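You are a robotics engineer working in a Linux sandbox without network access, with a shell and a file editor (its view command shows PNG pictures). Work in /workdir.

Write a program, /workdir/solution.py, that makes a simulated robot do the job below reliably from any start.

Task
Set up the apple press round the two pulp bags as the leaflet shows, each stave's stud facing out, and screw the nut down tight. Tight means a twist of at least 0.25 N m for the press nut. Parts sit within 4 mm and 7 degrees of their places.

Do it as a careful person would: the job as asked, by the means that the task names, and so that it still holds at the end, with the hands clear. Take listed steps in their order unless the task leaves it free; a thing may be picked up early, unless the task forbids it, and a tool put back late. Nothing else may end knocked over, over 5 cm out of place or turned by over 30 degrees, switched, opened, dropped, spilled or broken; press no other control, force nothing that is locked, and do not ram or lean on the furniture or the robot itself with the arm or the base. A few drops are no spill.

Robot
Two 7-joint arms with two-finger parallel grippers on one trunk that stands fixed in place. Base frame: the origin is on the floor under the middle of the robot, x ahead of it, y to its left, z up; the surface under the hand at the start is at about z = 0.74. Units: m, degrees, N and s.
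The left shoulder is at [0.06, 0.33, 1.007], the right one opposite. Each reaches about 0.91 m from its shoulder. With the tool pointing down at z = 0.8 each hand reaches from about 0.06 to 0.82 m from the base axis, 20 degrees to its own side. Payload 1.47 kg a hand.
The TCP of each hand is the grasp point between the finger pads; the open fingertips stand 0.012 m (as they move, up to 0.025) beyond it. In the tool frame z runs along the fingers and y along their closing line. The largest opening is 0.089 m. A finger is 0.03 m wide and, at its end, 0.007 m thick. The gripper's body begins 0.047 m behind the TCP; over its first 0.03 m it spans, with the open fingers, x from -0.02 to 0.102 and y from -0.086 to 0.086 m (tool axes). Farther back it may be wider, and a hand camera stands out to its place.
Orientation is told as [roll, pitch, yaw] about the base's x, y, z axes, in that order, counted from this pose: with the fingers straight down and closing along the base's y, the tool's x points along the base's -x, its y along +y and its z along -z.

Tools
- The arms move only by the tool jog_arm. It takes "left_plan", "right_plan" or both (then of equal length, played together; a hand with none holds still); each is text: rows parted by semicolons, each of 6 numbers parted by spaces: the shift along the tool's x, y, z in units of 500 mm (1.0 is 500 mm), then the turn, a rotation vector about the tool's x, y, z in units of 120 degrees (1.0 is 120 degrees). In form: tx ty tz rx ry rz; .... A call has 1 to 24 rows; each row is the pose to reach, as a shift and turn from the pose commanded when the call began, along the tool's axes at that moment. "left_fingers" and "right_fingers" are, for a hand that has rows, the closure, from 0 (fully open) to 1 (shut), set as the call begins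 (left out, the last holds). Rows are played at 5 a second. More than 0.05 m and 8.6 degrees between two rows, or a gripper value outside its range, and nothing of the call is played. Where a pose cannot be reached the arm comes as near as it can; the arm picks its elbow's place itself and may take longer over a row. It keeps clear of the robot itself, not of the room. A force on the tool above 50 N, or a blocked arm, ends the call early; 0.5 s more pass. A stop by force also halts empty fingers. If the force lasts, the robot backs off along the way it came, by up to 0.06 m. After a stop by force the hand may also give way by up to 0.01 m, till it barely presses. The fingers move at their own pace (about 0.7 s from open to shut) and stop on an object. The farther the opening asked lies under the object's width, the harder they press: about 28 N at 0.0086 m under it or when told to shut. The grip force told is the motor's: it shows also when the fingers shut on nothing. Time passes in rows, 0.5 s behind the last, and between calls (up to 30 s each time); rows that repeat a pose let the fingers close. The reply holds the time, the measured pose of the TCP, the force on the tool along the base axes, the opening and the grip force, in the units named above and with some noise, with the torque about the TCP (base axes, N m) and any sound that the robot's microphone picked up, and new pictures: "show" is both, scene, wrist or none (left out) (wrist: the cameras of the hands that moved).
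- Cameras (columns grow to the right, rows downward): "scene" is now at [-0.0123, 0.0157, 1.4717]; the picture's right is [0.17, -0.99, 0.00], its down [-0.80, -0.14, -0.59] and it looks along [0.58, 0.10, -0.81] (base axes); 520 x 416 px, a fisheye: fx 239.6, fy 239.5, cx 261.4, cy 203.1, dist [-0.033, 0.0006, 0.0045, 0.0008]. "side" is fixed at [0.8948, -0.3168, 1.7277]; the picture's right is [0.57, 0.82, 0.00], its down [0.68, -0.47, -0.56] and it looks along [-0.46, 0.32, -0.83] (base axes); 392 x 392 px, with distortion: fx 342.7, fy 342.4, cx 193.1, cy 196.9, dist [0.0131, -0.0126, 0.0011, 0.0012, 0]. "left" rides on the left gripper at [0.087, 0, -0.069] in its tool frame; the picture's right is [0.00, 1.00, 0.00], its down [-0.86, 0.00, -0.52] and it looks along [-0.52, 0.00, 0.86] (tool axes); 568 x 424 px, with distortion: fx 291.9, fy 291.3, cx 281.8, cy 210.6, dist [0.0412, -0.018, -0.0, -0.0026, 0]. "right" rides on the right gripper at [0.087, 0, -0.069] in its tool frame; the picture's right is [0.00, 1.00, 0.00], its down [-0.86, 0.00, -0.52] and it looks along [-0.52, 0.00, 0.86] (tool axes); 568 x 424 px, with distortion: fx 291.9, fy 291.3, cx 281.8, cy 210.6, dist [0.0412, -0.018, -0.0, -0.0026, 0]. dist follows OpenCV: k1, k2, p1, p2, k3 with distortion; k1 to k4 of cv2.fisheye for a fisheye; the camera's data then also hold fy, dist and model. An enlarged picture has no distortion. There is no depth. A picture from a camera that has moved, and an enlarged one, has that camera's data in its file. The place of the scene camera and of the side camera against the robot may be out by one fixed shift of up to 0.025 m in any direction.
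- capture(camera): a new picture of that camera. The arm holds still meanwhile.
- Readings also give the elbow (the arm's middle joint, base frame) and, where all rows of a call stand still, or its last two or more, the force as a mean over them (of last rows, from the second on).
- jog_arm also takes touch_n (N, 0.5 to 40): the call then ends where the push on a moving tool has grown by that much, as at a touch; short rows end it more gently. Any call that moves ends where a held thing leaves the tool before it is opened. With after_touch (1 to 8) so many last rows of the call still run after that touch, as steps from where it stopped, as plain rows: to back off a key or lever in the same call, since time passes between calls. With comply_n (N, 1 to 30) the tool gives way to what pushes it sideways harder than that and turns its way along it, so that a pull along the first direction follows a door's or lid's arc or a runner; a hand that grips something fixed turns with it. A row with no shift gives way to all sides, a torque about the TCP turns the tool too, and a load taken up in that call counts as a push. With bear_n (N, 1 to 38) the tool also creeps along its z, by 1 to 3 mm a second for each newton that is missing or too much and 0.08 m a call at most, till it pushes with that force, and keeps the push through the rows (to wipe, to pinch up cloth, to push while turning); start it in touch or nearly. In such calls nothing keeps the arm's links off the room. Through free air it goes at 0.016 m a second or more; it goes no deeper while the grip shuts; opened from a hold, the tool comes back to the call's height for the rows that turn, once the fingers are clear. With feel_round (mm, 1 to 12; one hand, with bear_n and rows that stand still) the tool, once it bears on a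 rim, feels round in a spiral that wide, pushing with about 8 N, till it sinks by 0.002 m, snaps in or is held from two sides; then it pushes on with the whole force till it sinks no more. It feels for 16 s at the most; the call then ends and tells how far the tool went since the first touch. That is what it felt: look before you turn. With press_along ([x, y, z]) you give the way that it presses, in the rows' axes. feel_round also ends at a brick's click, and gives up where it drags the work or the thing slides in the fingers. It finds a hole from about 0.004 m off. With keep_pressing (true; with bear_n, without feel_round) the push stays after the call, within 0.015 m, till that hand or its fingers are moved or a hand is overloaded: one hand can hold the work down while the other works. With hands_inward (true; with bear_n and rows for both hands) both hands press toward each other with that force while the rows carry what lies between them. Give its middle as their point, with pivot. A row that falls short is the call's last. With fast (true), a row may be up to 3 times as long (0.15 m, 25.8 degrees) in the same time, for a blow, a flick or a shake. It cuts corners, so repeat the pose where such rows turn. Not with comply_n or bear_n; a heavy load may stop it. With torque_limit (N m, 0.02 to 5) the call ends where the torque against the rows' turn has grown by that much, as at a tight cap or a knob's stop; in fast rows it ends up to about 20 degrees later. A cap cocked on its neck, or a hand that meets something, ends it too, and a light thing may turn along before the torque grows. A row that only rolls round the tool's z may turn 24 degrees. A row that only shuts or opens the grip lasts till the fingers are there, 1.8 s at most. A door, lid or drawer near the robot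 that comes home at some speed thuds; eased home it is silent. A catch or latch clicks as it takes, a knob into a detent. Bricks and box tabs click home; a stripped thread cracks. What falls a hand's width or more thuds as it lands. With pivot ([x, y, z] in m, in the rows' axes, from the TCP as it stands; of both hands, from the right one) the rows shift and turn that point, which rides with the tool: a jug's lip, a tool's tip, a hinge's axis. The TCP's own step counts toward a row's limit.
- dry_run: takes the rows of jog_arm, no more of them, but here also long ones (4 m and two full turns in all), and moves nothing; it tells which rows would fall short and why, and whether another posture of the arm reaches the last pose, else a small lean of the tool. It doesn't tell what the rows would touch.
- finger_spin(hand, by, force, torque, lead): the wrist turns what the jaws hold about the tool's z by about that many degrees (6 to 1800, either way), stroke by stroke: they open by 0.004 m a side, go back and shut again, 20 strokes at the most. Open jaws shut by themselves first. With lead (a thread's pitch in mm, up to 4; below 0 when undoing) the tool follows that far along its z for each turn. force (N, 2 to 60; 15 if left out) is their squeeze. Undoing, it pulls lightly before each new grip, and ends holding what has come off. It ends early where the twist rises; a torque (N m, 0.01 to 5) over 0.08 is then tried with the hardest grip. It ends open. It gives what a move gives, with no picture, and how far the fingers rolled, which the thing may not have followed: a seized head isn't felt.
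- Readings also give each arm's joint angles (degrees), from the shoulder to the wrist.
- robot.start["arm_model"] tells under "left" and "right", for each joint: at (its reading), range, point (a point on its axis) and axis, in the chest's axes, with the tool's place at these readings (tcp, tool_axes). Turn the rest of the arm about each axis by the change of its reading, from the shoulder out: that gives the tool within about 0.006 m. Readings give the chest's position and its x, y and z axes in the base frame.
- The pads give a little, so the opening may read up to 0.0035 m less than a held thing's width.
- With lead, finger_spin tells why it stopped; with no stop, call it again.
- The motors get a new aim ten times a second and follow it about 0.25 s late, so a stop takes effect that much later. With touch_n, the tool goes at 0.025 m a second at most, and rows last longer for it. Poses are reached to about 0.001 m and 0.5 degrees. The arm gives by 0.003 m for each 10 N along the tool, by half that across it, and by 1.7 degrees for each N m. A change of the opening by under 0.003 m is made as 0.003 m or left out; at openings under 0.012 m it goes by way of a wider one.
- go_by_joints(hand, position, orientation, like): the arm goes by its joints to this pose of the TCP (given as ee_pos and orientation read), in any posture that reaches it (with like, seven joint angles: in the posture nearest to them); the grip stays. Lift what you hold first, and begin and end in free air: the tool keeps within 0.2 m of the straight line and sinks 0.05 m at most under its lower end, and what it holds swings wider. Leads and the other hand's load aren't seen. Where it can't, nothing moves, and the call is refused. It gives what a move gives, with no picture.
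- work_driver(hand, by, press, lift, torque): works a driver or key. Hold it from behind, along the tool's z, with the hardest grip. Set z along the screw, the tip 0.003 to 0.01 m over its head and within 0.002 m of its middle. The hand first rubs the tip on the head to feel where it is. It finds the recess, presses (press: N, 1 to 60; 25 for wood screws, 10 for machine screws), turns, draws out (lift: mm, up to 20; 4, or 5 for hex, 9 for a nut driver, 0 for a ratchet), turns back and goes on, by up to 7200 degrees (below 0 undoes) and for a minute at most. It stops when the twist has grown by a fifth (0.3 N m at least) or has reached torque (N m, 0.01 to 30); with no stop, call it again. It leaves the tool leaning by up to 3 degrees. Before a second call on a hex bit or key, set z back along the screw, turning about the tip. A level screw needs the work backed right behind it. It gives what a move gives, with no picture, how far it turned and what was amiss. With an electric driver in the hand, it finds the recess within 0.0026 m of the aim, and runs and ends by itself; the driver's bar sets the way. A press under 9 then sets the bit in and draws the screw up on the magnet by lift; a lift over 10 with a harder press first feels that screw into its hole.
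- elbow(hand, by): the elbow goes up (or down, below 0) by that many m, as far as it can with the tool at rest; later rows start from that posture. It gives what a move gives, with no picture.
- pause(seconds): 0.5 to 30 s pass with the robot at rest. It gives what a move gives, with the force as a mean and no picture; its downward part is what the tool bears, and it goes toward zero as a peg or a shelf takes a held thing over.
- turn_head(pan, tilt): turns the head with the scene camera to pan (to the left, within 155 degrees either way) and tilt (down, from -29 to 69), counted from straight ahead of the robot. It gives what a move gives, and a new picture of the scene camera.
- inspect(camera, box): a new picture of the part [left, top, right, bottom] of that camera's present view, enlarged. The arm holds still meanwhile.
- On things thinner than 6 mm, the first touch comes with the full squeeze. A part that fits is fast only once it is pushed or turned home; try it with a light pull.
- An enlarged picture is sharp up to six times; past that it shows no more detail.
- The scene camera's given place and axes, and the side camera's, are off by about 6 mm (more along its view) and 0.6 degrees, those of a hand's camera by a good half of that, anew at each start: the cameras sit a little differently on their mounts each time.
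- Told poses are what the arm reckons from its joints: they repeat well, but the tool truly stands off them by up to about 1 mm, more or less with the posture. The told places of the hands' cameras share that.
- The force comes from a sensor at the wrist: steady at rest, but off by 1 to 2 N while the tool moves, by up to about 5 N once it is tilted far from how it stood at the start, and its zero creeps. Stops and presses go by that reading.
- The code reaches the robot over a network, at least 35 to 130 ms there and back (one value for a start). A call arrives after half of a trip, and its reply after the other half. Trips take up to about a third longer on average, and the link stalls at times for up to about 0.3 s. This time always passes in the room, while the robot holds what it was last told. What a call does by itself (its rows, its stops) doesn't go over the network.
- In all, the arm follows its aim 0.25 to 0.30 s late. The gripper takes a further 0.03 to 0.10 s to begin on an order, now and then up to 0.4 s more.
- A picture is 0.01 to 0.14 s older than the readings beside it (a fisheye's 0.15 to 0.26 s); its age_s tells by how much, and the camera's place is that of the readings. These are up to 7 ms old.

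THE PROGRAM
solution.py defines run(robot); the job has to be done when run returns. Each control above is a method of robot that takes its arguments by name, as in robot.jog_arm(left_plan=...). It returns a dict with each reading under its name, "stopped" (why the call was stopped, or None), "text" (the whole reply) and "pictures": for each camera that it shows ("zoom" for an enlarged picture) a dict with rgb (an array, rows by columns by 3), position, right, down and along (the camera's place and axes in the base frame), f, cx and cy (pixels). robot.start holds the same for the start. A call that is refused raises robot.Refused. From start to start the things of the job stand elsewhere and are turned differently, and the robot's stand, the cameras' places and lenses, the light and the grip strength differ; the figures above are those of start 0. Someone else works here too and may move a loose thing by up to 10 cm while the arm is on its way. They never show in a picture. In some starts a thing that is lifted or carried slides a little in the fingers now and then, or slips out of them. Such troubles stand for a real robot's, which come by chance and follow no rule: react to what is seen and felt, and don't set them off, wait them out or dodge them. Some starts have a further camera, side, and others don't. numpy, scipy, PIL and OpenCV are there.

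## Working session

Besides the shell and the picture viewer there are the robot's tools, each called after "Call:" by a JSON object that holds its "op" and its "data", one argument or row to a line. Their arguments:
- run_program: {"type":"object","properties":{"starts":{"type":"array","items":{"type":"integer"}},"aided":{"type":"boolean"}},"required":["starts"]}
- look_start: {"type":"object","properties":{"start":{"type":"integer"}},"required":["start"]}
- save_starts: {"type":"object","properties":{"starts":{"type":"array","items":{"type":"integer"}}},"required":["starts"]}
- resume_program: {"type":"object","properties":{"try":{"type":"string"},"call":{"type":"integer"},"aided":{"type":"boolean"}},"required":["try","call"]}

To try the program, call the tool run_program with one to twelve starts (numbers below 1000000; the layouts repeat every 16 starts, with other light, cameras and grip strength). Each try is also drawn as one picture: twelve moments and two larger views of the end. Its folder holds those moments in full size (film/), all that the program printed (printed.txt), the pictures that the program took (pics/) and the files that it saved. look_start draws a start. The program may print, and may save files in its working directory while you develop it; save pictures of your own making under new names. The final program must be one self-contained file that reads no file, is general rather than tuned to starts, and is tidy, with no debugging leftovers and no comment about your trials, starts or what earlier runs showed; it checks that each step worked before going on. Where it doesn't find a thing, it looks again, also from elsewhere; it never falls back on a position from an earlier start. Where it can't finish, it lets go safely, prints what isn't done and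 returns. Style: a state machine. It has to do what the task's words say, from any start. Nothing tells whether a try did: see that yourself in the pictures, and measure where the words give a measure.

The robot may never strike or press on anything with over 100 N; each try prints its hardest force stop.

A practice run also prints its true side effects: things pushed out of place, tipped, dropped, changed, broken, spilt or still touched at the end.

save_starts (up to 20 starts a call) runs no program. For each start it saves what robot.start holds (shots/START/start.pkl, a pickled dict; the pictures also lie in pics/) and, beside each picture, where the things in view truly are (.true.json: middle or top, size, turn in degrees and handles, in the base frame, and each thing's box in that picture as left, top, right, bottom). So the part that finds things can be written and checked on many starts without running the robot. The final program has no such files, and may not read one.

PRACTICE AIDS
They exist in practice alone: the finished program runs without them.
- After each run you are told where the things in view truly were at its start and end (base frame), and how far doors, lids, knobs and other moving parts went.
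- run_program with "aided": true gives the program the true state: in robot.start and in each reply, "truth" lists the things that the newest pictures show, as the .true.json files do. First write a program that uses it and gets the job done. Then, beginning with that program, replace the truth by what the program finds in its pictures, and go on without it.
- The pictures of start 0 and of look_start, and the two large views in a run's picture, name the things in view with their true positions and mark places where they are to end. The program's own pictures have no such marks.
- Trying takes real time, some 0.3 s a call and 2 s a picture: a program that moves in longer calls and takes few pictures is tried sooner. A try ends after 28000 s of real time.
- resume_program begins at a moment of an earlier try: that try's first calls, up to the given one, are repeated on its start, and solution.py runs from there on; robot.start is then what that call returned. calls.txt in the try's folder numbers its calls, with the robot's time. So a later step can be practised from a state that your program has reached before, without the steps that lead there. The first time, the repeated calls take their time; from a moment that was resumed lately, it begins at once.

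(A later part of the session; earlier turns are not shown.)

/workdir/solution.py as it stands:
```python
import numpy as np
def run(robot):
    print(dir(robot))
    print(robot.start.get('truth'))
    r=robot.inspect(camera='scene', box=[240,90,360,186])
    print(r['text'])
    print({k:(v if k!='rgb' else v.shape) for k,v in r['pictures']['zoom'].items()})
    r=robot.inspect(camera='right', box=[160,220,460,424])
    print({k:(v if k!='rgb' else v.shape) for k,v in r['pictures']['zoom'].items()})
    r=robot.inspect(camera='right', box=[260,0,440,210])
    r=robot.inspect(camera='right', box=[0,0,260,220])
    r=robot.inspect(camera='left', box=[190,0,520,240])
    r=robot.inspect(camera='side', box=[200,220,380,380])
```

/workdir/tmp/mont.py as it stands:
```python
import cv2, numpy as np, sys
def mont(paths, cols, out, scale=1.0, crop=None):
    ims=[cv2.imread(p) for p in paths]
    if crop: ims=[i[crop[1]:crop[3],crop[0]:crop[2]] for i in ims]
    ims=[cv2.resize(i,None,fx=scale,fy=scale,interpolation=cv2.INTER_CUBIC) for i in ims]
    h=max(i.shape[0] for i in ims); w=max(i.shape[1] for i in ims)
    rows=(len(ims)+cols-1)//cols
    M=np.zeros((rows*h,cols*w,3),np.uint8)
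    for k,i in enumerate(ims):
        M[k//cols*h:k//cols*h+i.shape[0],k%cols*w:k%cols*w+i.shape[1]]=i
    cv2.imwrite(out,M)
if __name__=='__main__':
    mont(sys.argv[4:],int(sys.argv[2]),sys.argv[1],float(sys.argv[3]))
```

View /workdir/tmp/a.png

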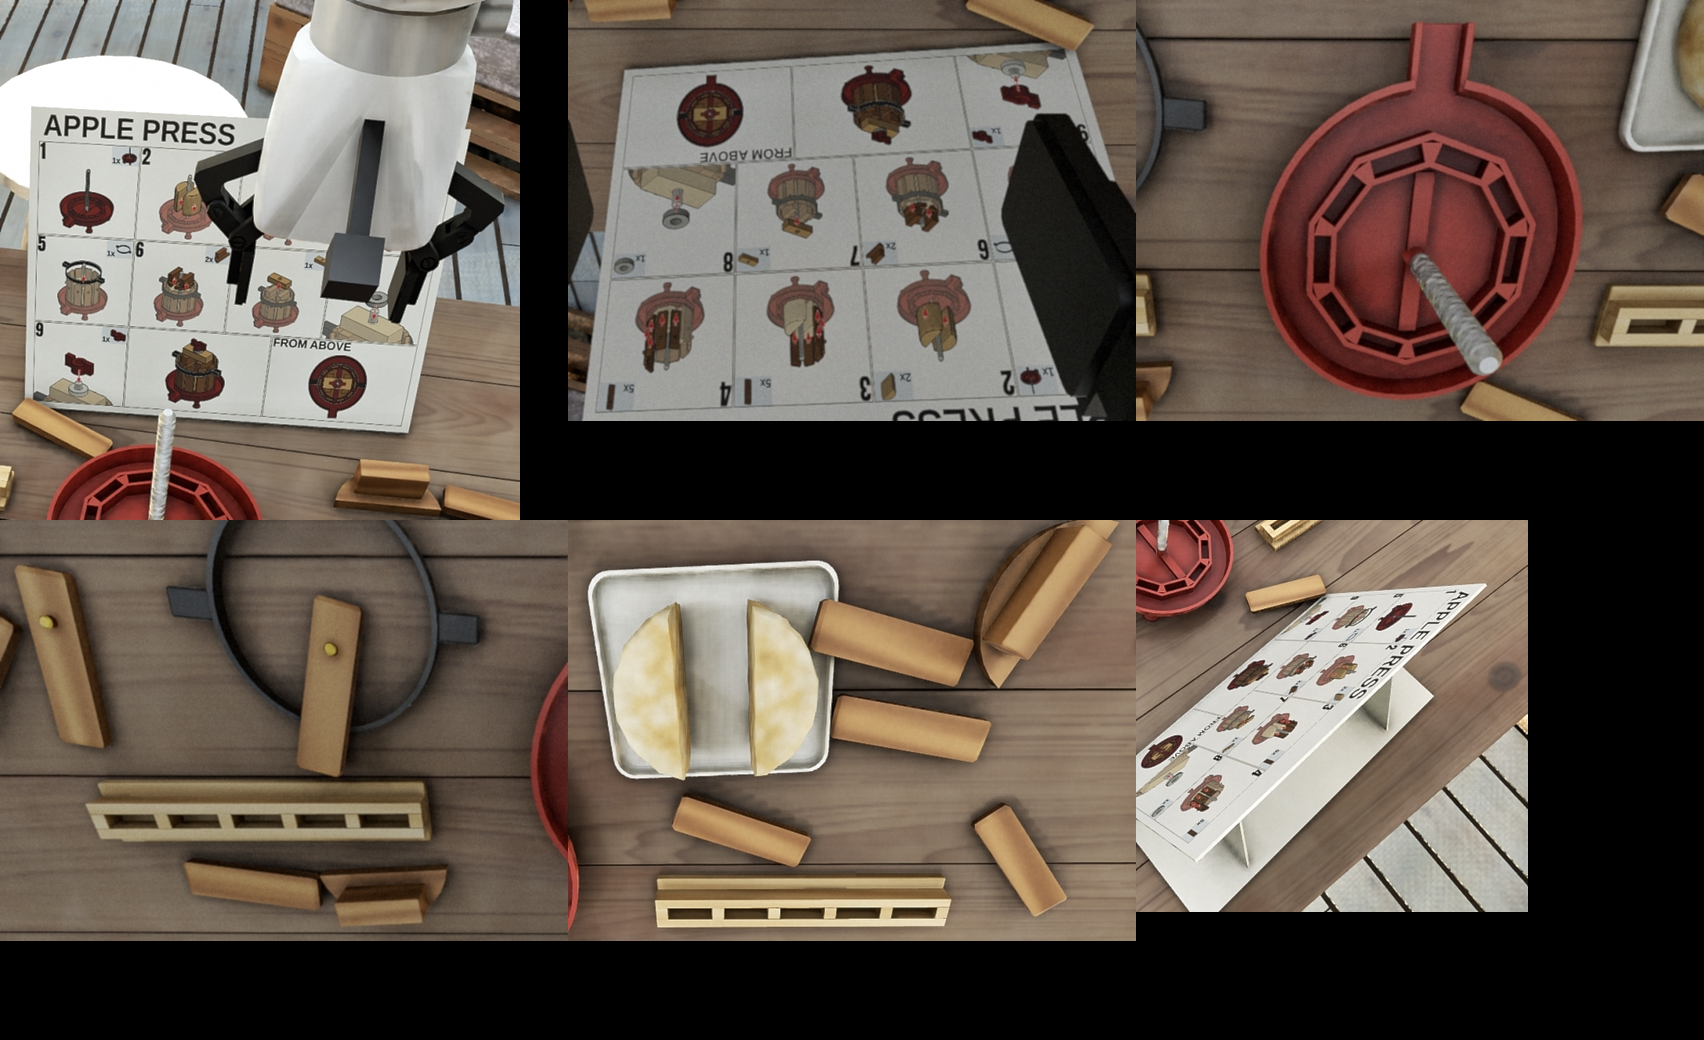

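View /workdir/runs/002_start0/film.png

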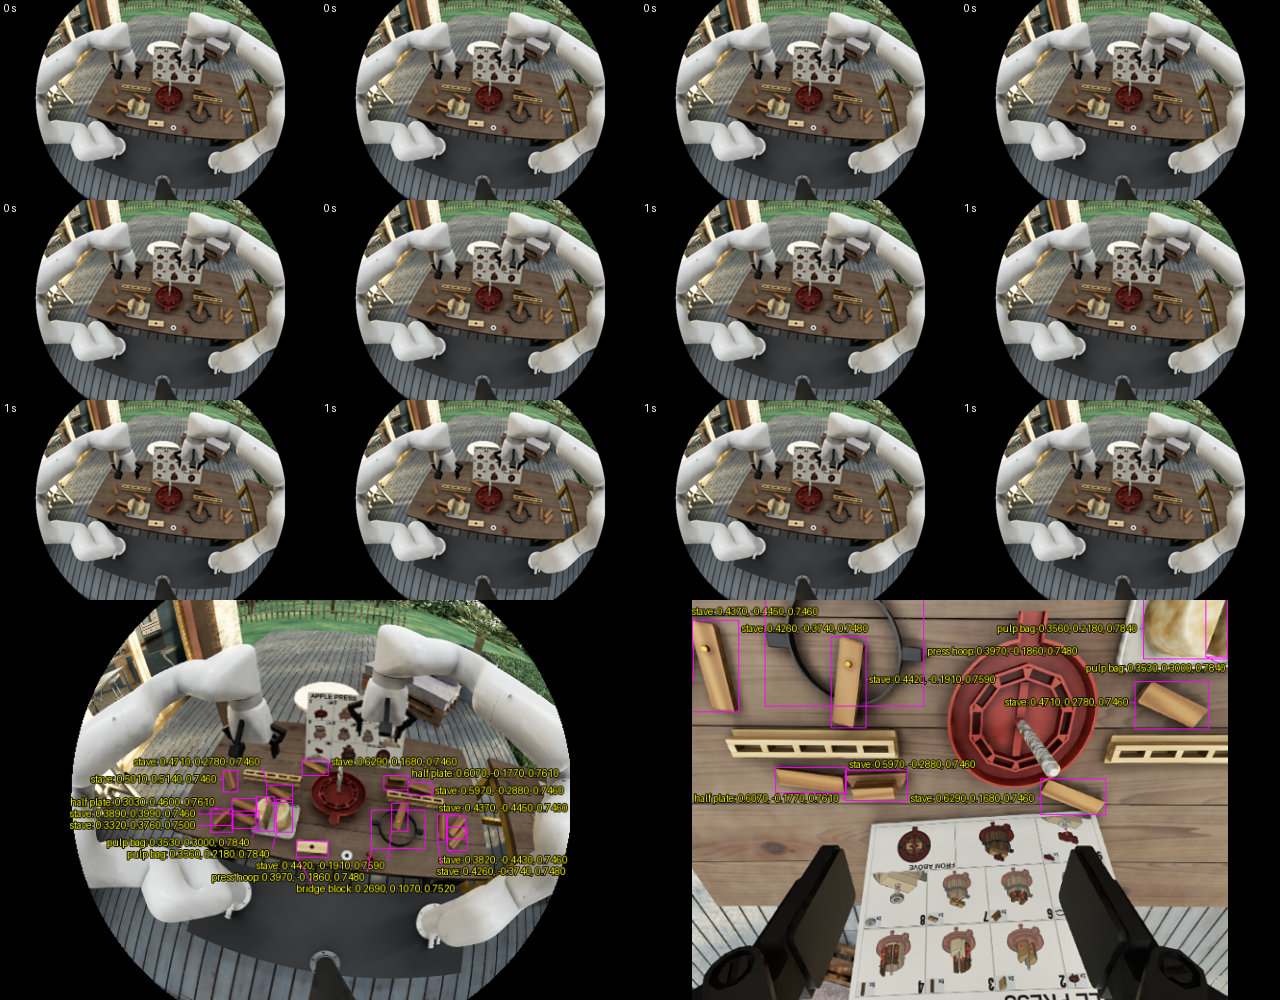

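```bash
cd /workdir; mkdir -p dev; cat > dev/basic.py <<'E'
import numpy as np, cv2, pickle
from scipy.spatial.transform import Rotation as Rot
R0=np.diag([-1.,1,-1])
def rpy(r,p,y): return Rot.from_euler('xyz',[r,p,y],degrees=True).as_matrix()@R0
class Arm:
    def __init__(s,robot,side):
        s.robot=robot; s.side=side; s.read(robot.start)
    def read(s,r):
        s.last=r
        s.p=np.array(r[s.side+'_ee_pos']); s.R=rpy(*r[s.side+'_orientation'])
    def rows(s,p,R,step=0.045,ang=8.0):
        d=s.R.T@(np.array(p)-s.p); w=Rot.from_matrix(s.R.T@R).as_rotvec(degrees=True)
        n=max(1,int(np.ceil(max(np.linalg.norm(d)/step,np.linalg.norm(w)/ang))))
        return [(d*k/n,w*k/n) for k in range(1,n+1)]
    def go(s,p,R=None,step=0.045,ang=8.0,fingers=None,**kw):
        R=s.R if R is None else R
        while True:
            rows=s.rows(p,R,step,ang); more=len(rows)>24
            a={s.side+'_plan':';'.join(' '.join('%.5f'%v for v in [*(d/0.5),*(w/120)]) for d,w in rows[:24])}
            if fingers is not None: a[s.side+'_fingers']=fingers
            r=s.robot.jog_arm(**a,**kw); s.read(r)
            if not more or r['stopped']: break
        err=np.linalg.norm(s.p-p)
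        if r['stopped'] or err>0.003: print('GO',np.round(p,4),r['stopped'],err,r['text'])
        return r
def zoom_at(robot,cam,pic,P,half):
    d=np.array(P)-pic['position']; x=d@pic['right']/(d@pic['along']); y=d@pic['down']/(d@pic['along'])
    if pic.get('model')=='fisheye':
        r=np.hypot(x,y); th=np.arctan(r); x,y=x*th/r,y*th/r
    u=pic['f']*x+pic['cx']; v=pic['f']*y+pic['cy']
    H,W=pic['rgb'].shape[:2]
    box=[int(max(0,u-half)),int(max(0,v-half*H/W)),int(min(W,u+half)),int(min(H,v+half*H/W))]
    return robot.inspect(camera=cam,box=box)['pictures']['zoom']
E
cat dev/basic.py > solution.py; cat >> solution.py <<'E'
def run(robot):
    R=Arm(robot,'right'); L=Arm(robot,'left')
    r=R.go([0.60,0.0,1.08],rpy(0,-25,0),show='wrist'); print(r['text'])
    for b in ([0,0,284,212],[284,0,568,212],[142,100,426,312]):
        robot.inspect(camera='right',box=b)
    r=R.go([0.35,-0.3,1.08],rpy(0,0,0),show='both'); print(r['text'])
    for y in (95,118,141):
        for x in (245,295):
            robot.inspect(camera='scene',box=[x,y,x+54,y+40])
E
```

```text
(no output)
```

Call:
{"op": "run_program", "data": {
  "starts": [0]
}}

```text
start 0: the program ran to its end; ended at 6 s after 11 calls; force stops 0; side effects: none; picture: runs/003_start0/film.png
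truly, at the start (base frame, m): pulp bag middle [0.353, 0.3, 0.784], turned 92.0 degrees; half plate middle [0.303, 0.46, 0.761], turned -116.0 degrees; pulp bag middle [0.356, 0.218, 0.784], turned -88.0 degrees; half plate middle [0.607, -0.177, 0.761], turned 3.0 degrees; stave middle [0.501, 0.514, 0.746], turned 130.0 degrees; stave middle [0.471, 0.278, 0.746], turned -21.0 degrees; stave middle [0.389, 0.399, 0.746], turned 171.0 degrees; stave middle [0.332, 0.376, 0.75], turned -13.0 degrees; stave middle [0.629, 0.168, 0.746], turned 159.0 degrees; stave middle [0.597, -0.288, 0.746], turned 174.0 degrees; stave middle [0.437, -0.445, 0.746], turned 49.0 degrees; stave middle [0.382, -0.443, 0.746], turned 45.0 degrees; stave middle [0.442, -0.191, 0.759], turned 76.0 degrees; stave middle [0.426, -0.374, 0.748], turned 80.0 degrees; press hoop middle [0.397, -0.186, 0.748], turned 85.0 degrees; bridge block middle [0.269, 0.107, 0.752], turned -85.0 degrees
truly, at the end (base frame, m): pulp bag middle [0.353, 0.3, 0.784], turned 92.0 degrees; half plate middle [0.303, 0.46, 0.761], turned -116.0 degrees; pulp bag middle [0.356, 0.218, 0.784], turned -88.0 degrees; half plate middle [0.607, -0.177, 0.761], turned 3.0 degrees; stave middle [0.501, 0.514, 0.746], turned 130.0 degrees; stave middle [0.471, 0.278, 0.746], turned -21.0 degrees; stave middle [0.389, 0.399, 0.746], turned 171.0 degrees; stave middle [0.332, 0.376, 0.75], turned -13.0 degrees; stave middle [0.629, 0.168, 0.746], turned 159.0 degrees; stave middle [0.597, -0.288, 0.746], turned 174.0 degrees; stave middle [0.437, -0.445, 0.746], turned 49.0 degrees; stave middle [0.382, -0.443, 0.746], turned 45.0 degrees; stave middle [0.442, -0.191, 0.759], turned 76.0 degrees; stave middle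 [0.426, -0.374, 0.748], turned 80.0 degrees; press hoop middle [0.397, -0.186, 0.748], turned 85.0 degrees; bridge block middle [0.269, 0.107, 0.752], turned -85.0 degrees
t: 2.2
left_ee_pos: [0.3793, 0.2651, 1.0659]
left_orientation: [0.0, 0.0, 0.0]
left_contact_force: [0.0, -0.1, 0.1]
left_moment: [0.01, 0.02, -0.01]
left_opening: 0.0889
left_gripper_force: 0.0
left_joint angles: [39.4, -32.4, -20.8, 128.1, -11.1, 82.8, -156.9]
left_elbow: [-0.017, 0.4179, 1.2808]
right_ee_pos: [0.6001, -0.0006, 1.0806]
right_orientation: [0.0, -24.9, 0.3]
right_contact_force: [0.0, 0.0, -0.2]
right_moment: [0.02, -0.02, 0.03]
right_opening: 0.0889
right_gripper_force: 0.0
right_joint angles: [29.8, 14.5, 7.0, 87.7, -18.9, 58.6, -136.8]
right_elbow: [0.164, -0.263, 1.278]
right joints allow a turn about the tool's z of: [320.0, -40.0]
chest position: [0.0001, 0.0001, 1.0069]
chest axes: [[1.0, 0.0, 0.0], [0.0, 1.0, 0.0], [0.0, 0.0, 1.0]]
head pan, tilt: [9.9, 54.1]
t: 5.2
left_ee_pos: [0.3795, 0.2653, 1.0658]
left_orientation: [0.0, 0.0, 0.0]
left_contact_force: [0.3, 0.3, -0.1]
left_moment: [-0.04, 0.05, 0.0]
left_opening: 0.0889
left_gripper_force: 0.1
left_joint angles: [39.4, -32.4, -20.8, 128.1, -11.1, 82.8, -156.9]
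left_elbow: [-0.017, 0.4179, 1.2808]
right_ee_pos: [0.3483, -0.2983, 1.0793]
right_orientation: [0.2, -0.1, 0.0]
right_contact_force: [0.0, -0.1, -0.1]
right_moment: [0.0, 0.0, 0.0]
right_opening: 0.0889
right_gripper_force: 0.0
right_joint angles: [19.3, -37.5, -9.0, 130.9, -5.3, 86.2, -167.5]
right_elbow: [-0.067, -0.383, 1.2711]
right joints allow a turn about the tool's z of: [360.0, -90.0]
chest position: [0.0002, 0.0002, 1.0069]
chest axes: [[1.0, -0.0001, -0.0001], [0.0001, 1.0, -0.0001], [0.0001, 0.0001, 1.0]]
head pan, tilt: [9.9, 54.1]
```

```bash
cd /workdir; ls runs/003_start0/pics/*.png; python3 - <<'E'
import cv2,glob,numpy as np
fs=sorted(glob.glob('runs/003_start0/pics/*zoom.png'))
ims=[cv2.imread(f) for f in fs]
a=[cv2.resize(cv2.rotate(i,cv2.ROTATE_180),None,fx=1.5,fy=1.5,interpolation=cv2.INTER_CUBIC) for i in ims[:2]]
cv2.imwrite('tmp/a.png',np.hstack(a[::-1]))
E
python3 tmp/mont.py tmp/b.png 2 1.3 $(ls runs/003_start0/pics/*zoom.png | tail -6)
```

```text
runs/003_start0/pics/000_left.png
runs/003_start0/pics/000_right.png
runs/003_start0/pics/000_scene.png
runs/003_start0/pics/000_side.png
runs/003_start0/pics/001_right.png
runs/003_start0/pics/002_zoom.png
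runs/003_start0/pics/003_zoom.png
runs/003_start0/pics/004_zoom.png
runs/003_start0/pics/005_right.png
runs/003_start0/pics/005_scene.png
runs/003_start0/pics/006_zoom.png
runs/003_start0/pics/007_zoom.png
runs/003_start0/pics/008_zoom.png
runs/003_start0/pics/009_zoom.png
runs/003_start0/pics/010_zoom.png
runs/003_start0/pics/011_zoom.png
```

View /workdir/tmp/a.png

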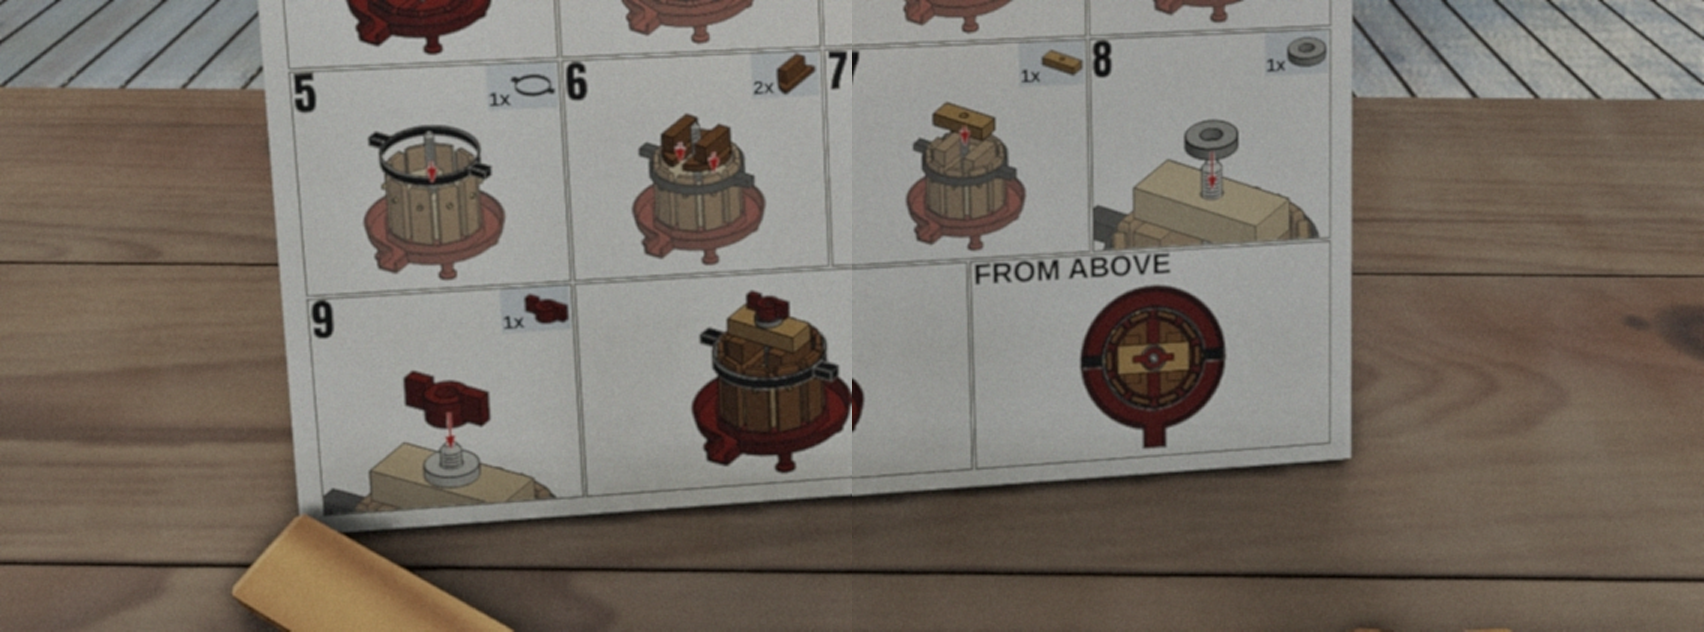

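View /workdir/tmp/b.png

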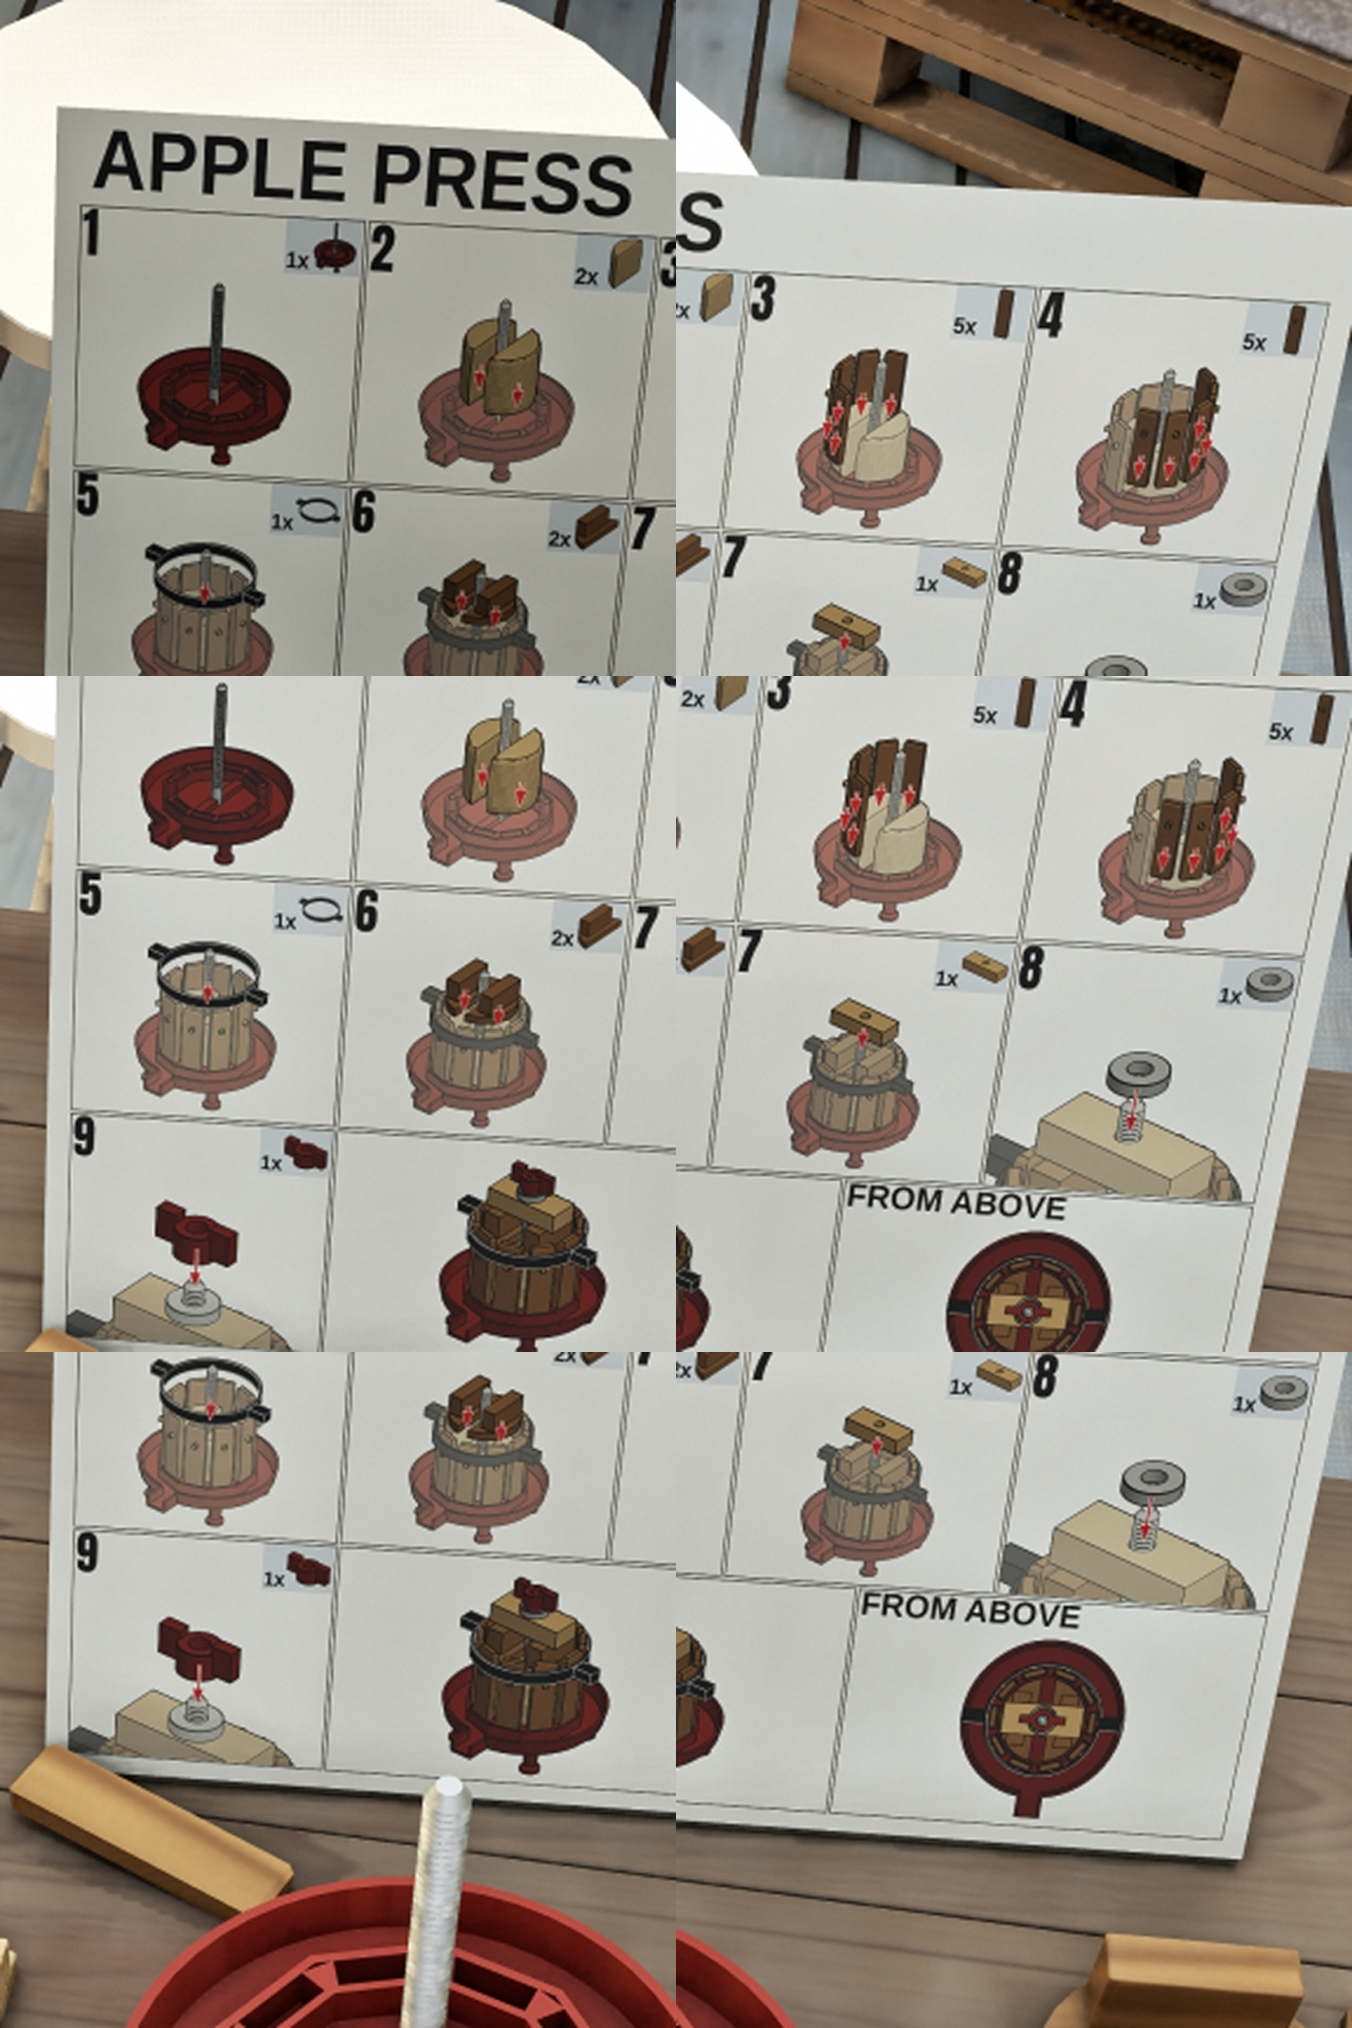

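```bash
cd /workdir; cat >> dev/basic.py <<'E'
CAMP=np.array([0.087,0,-0.069]); CAMA=np.array([-0.5176,0,0.8556])
def view_pose(P,yaw,pitch,dist,up=0.0):
    """tool pose whose camera looks at P from dist; pitch of tool; up: degrees that P lies above the picture's middle"""
    R=Rot.from_euler('z',yaw,degrees=True).as_matrix()@rpy(0,pitch,0)
    a=np.radians(31.2-up); d=np.array([-np.sin(a),0,np.cos(a)])
    return np.array(P)-R@(CAMP+d*dist),R
def look(robot,arm,P,yaw,pitch,dist,size,up=10):
    p,R=view_pose(P,yaw,pitch,dist,up)
    r=arm.go(p,R)
    robot.pause(seconds=0.5)
    pic=robot.capture(camera=arm.side)['pictures'][arm.side]
    return zoom_at(robot,arm.side,pic,P,size/dist*292)
E
cat dev/basic.py > solution.py; cat >> solution.py <<'E'
def run(robot):
    R=Arm(robot,'right'); L=Arm(robot,'left')
    L.go([0.35,0.45,1.08])
    C=[0.495,0.04,0.78]
    for yaw,pitch,dist in ((0,20,0.33),(60,10,0.33),(120,0,0.33),(60,-25,0.33),(0,-20,0.33)):
        look(robot,R,C,yaw,pitch,dist,0.13)
    R.go([0.35,-0.1,1.05],rpy(0,0,0))
    for P,size in (([0.26,-0.08,0.75],0.04),([0.26,0.0,0.745],0.03),([0.269,0.107,0.752],0.07),([0.397,-0.186,0.748],0.12),([0.426,-0.374,0.748],0.07),([0.607,-0.177,0.761],0.07),([0.54,-0.26,0.76],0.12)):
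        for yaw,pitch in ((0,20),(90,-10),(45,-10)):
            look(robot,R,P,yaw,pitch,0.26,size)
    R.go([0.35,-0.3,1.05],rpy(0,0,0))
    for P,size in (([0.355,0.26,0.79],0.1),([0.303,0.46,0.761],0.07),([0.471,0.278,0.746],0.07)):
        for yaw,pitch in ((0,20),(-90,-15),(-45,-10)):
            look(robot,L,P,yaw,pitch,0.28,size)
E
```

```text
(no output)
```

Call:
{"op": "run_program", "data": {
  "starts": [0]
}}

```text
start 0: the program ran to its end; ended at 131 s after 143 calls; force stops 0; side effects: none; picture: runs/004_start0/film.png
truly, at the start (base frame, m): pulp bag middle [0.353, 0.3, 0.784], turned 92.0 degrees; half plate middle [0.303, 0.46, 0.761], turned -116.0 degrees; pulp bag middle [0.356, 0.218, 0.784], turned -88.0 degrees; half plate middle [0.607, -0.177, 0.761], turned 3.0 degrees; stave middle [0.501, 0.514, 0.746], turned 130.0 degrees; stave middle [0.471, 0.278, 0.746], turned -21.0 degrees; stave middle [0.389, 0.399, 0.746], turned 171.0 degrees; stave middle [0.332, 0.376, 0.75], turned -13.0 degrees; stave middle [0.629, 0.168, 0.746], turned 159.0 degrees; stave middle [0.597, -0.288, 0.746], turned 174.0 degrees; stave middle [0.437, -0.445, 0.746], turned 49.0 degrees; stave middle [0.382, -0.443, 0.746], turned 45.0 degrees; stave middle [0.442, -0.191, 0.759], turned 76.0 degrees; stave middle [0.426, -0.374, 0.748], turned 80.0 degrees; press hoop middle [0.397, -0.186, 0.748], turned 85.0 degrees; bridge block middle [0.269, 0.107, 0.752], turned -85.0 degrees
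truly, at the end (base frame, m): pulp bag middle [0.353, 0.3, 0.784], turned 92.0 degrees; half plate middle [0.303, 0.46, 0.761], turned -116.0 degrees; pulp bag middle [0.356, 0.218, 0.784], turned -88.0 degrees; half plate middle [0.607, -0.177, 0.761], turned 3.0 degrees; stave middle [0.501, 0.514, 0.746], turned 130.0 degrees; stave middle [0.471, 0.278, 0.746], turned -21.0 degrees; stave middle [0.389, 0.399, 0.746], turned 171.0 degrees; stave middle [0.332, 0.376, 0.75], turned -13.0 degrees; stave middle [0.629, 0.168, 0.746], turned 159.0 degrees; stave middle [0.597, -0.288, 0.746], turned 174.0 degrees; stave middle [0.437, -0.445, 0.746], turned 49.0 degrees; stave middle [0.382, -0.443, 0.746], turned 45.0 degrees; stave middle [0.442, -0.191, 0.759], turned 76.0 degrees; stave middle [0.426, -0.374, 0.748], turned 80.0 degrees; press hoop middle [0.397, -0.186, 0.748], turned 85.0 degrees; bridge block middle [0.269, 0.107, 0.752], turned -85.0 degrees
ht_ee_pos: [0.35, -0.3, 1.0508]
right_orientation: [-0.1, 0.2, 0.3]
right_contact_force: [0.0, -0.1, 0.2]
right_moment: [0.01, -0.01, 0.0]
right_opening: 0.0889
right_gripper_force: 0.1
right_joint angles: [-75.7, 82.8, 138.5, 128.8, -49.3, 120.2, -112.6]
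right_elbow: [0.1639, -0.5981, 1.083]
left joints allow a turn about the tool's z of: [0.0, -360.0]
chest position: [0.0001, 0.0001, 1.0069]
chest axes: [[1.0, 0.0, 0.0], [0.0, 1.0, -0.0001], [0.0, 0.0001, 1.0]]
head pan, tilt: [9.9, 54.1]
GO [0.2695 0.4935 0.9477] None 0.05924559648221958 t: 117.7
left_ee_pos: [0.3284, 0.4873, 0.9465]
left_orientation: [-6.9, 3.8, -41.6]
left_contact_force: [0.2, 0.2, -0.1]
left_moment: [-0.02, 0.02, 0.0]
left_opening: 0.0889
left_gripper_force: 0.0
left_joint angles: [92.0, -115.8, -41.6, 131.0, -67.4, 146.4, -175.2]
left_elbow: [0.104, 0.6089, 0.9149]
left hand out of reach, approached as far as the arm can: row 1 (row 1: joint 2, 7 at its end (1 is at the shoulder); short by 0.018 m and 5.0 degrees)
right_ee_pos: [0.35, -0.3002, 1.0508]
right_orientation: [-0.1, 0.2, 0.3]
right_contact_force: [0.1, -0.1, 0.2]
right_moment: [0.01, 0.0, 0.0]
right_opening: 0.0889
right_gripper_force: 0.0
right_joint angles: [-75.8, 82.8, 138.5, 128.8, -49.3, 120.2, -112.6]
right_elbow: [0.164, -0.598, 1.0821]
left joints allow a turn about the tool's z of: [0.0, -360.0]
chest position: [0.0001, 0.0001, 1.0069]
chest axes: [[1.0, 0.0, 0.0], [0.0, 1.0, 0.0], [0.0, 0.0, 1.0]]
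head pan, tilt: [9.9, 54.1]
GO [0.471  0.3415 0.9278] None 0.0357942242392285 t: 126.7
left_ee_pos: [0.4939, 0.314, 0.9292]
left_orientation: [-7.1, -0.9, -52.6]
left_contact_force: [-0.1, 0.5, 0.4]
left_moment: [-0.06, -0.03, 0.01]
left_opening: 0.0889
left_gripper_force: 0.2
left_joint angles: [125.7, -111.2, -48.6, 115.1, -85.5, 134.4, -175.3]
left_elbow: [0.2591, 0.5389, 0.933]
left hand out of reach, approached as far as the arm can: row 8 (row 8: joint 7 at its end (1 is at the shoulder); short by 0.007 m and 8.0 degrees)
right_ee_pos: [0.3502, -0.3001, 1.0507]
right_orientation: [-0.1, 0.2, 0.3]
right_contact_force: [-0.3, -0.1, -0.1]
right_moment: [0.01, -0.06, 0.01]
right_opening: 0.0889
right_gripper_force: 0.1
right_joint angles: [-75.7, 82.8, 138.5, 128.8, -49.3, 120.2, -112.6]
right_elbow: [0.164, -0.5979, 1.082]
left joints allow a turn about the tool's z of: [0.0, -350.0]
chest position: [0.0001, 0.0001, 1.0069]
chest axes: [[1.0, 0.0, 0.0], [0.0, 1.0, 0.0], [0.0, 0.0, 1.0]]
head pan, tilt: [9.9, 54.1]
```

```bash
cd /workdir; grep -A12 "^GO" runs/004_start0/printed.txt | grep -E "GO|out of reach|joint angles" | cut -c1-220; python3 tmp/mont.py tmp/a.png 3 1.0 $(ls runs/004_start0/pics/*zoom.png | head -14 | tail -14);  python3 tmp/mont.py tmp/b.png 3 1.0 $(ls runs/004_start0/pics/*zoom.png | tail -21 | head -12); python3 tmp/mont.py tmp/c.png 3 1.0 $(ls runs/004_start0/pics/*zoom.png | tail -9)
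```

```text
GO [0.5462 0.04   1.0153] None 0.011810589910979866 t: 3.4
left_joint angles: [47.6, -52.4, -42.1, 124.9, -32.4, 97.6, -166.1]
GO [0.5112 0.012  1.0187] None 0.03233436401656839 t: 9.8
left_joint angles: [47.6, -52.3, -42.0, 125.0, -32.4, 97.6, -166.1]
GO [ 0.397  -0.223   0.9176] None 0.010068306147605285 t: 61.8
left_joint angles: [47.5, -52.4, -42.1, 124.9, -32.4, 97.6, -166.1]
GO [ 0.426  -0.411   0.9176] None 0.030266358722158448 t: 71.9
left_joint angles: [47.5, -52.4, -42.1, 124.9, -32.4, 97.7, -166.1]
GO [ 0.3998 -0.4002  0.9176] None 0.01686916084876872 t: 74.5
left_joint angles: [47.5, -52.4, -42.0, 125.0, -32.3, 97.7, -166.1]
GO [ 0.6597 -0.177   0.9263] None 0.006893408788291905 t: 79.2
left_joint angles: [47.5, -52.3, -42.0, 125.0, -32.3, 97.6, -166.1]
GO [ 0.607  -0.214   0.9306] None 0.0317307243038166 t: 83.6
left_joint angles: [47.5, -52.3, -42.0, 125.0, -32.3, 97.6, -166.1]
GO [ 0.54   -0.297   0.9296] None 0.03099929914387658 t: 93.5
left_joint angles: [47.5, -52.3, -42.0, 125.0, -32.3, 97.6, -166.1]
GO [0.355  0.3235 0.9718] None 0.01959319650436265 t: 105.5
left_joint angles: [117.1, -115.9, -39.1, 135.0, -64.8, 135.1, -175.3]
left hand out of reach, approached as far as the arm can: row 10 (row 10: joint 2, 7 at its end (1 is at the shoulder); short by 0.005 m and 6.0 degrees)
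GO [0.303  0.5235 0.9428] None 0.04528204524207906 t: 115.4
left_joint angles: [92.4, -115.8, -41.9, 130.3, -67.9, 146.5, -175.5]
left hand out of reach, approached as far as the arm can: row 6 (row 6: joint 2, 7 at its end (1 is at the shoulder); short by 0.004 m and 4.0 degrees)
GO [0.2695 0.4935 0.9477] None 0.05924559648221958 t: 117.7
left_joint angles: [92.0, -115.8, -41.6, 131.0, -67.4, 146.4, -175.2]
left hand out of reach, approached as far as the arm can: row 1 (row 1: joint 2, 7 at its end (1 is at the shoulder); short by 0.018 m and 5.0 degrees)
GO [0.471  0.3415 0.9278] None 0.0357942242392285 t: 126.7
left_joint angles: [125.7, -111.2, -48.6, 115.1, -85.5, 134.4, -175.3]
left hand out of reach, approached as far as the arm can: row 8 (row 8: joint 7 at its end (1 is at the shoulder); short by 0.007 m and 8.0 degrees)
```

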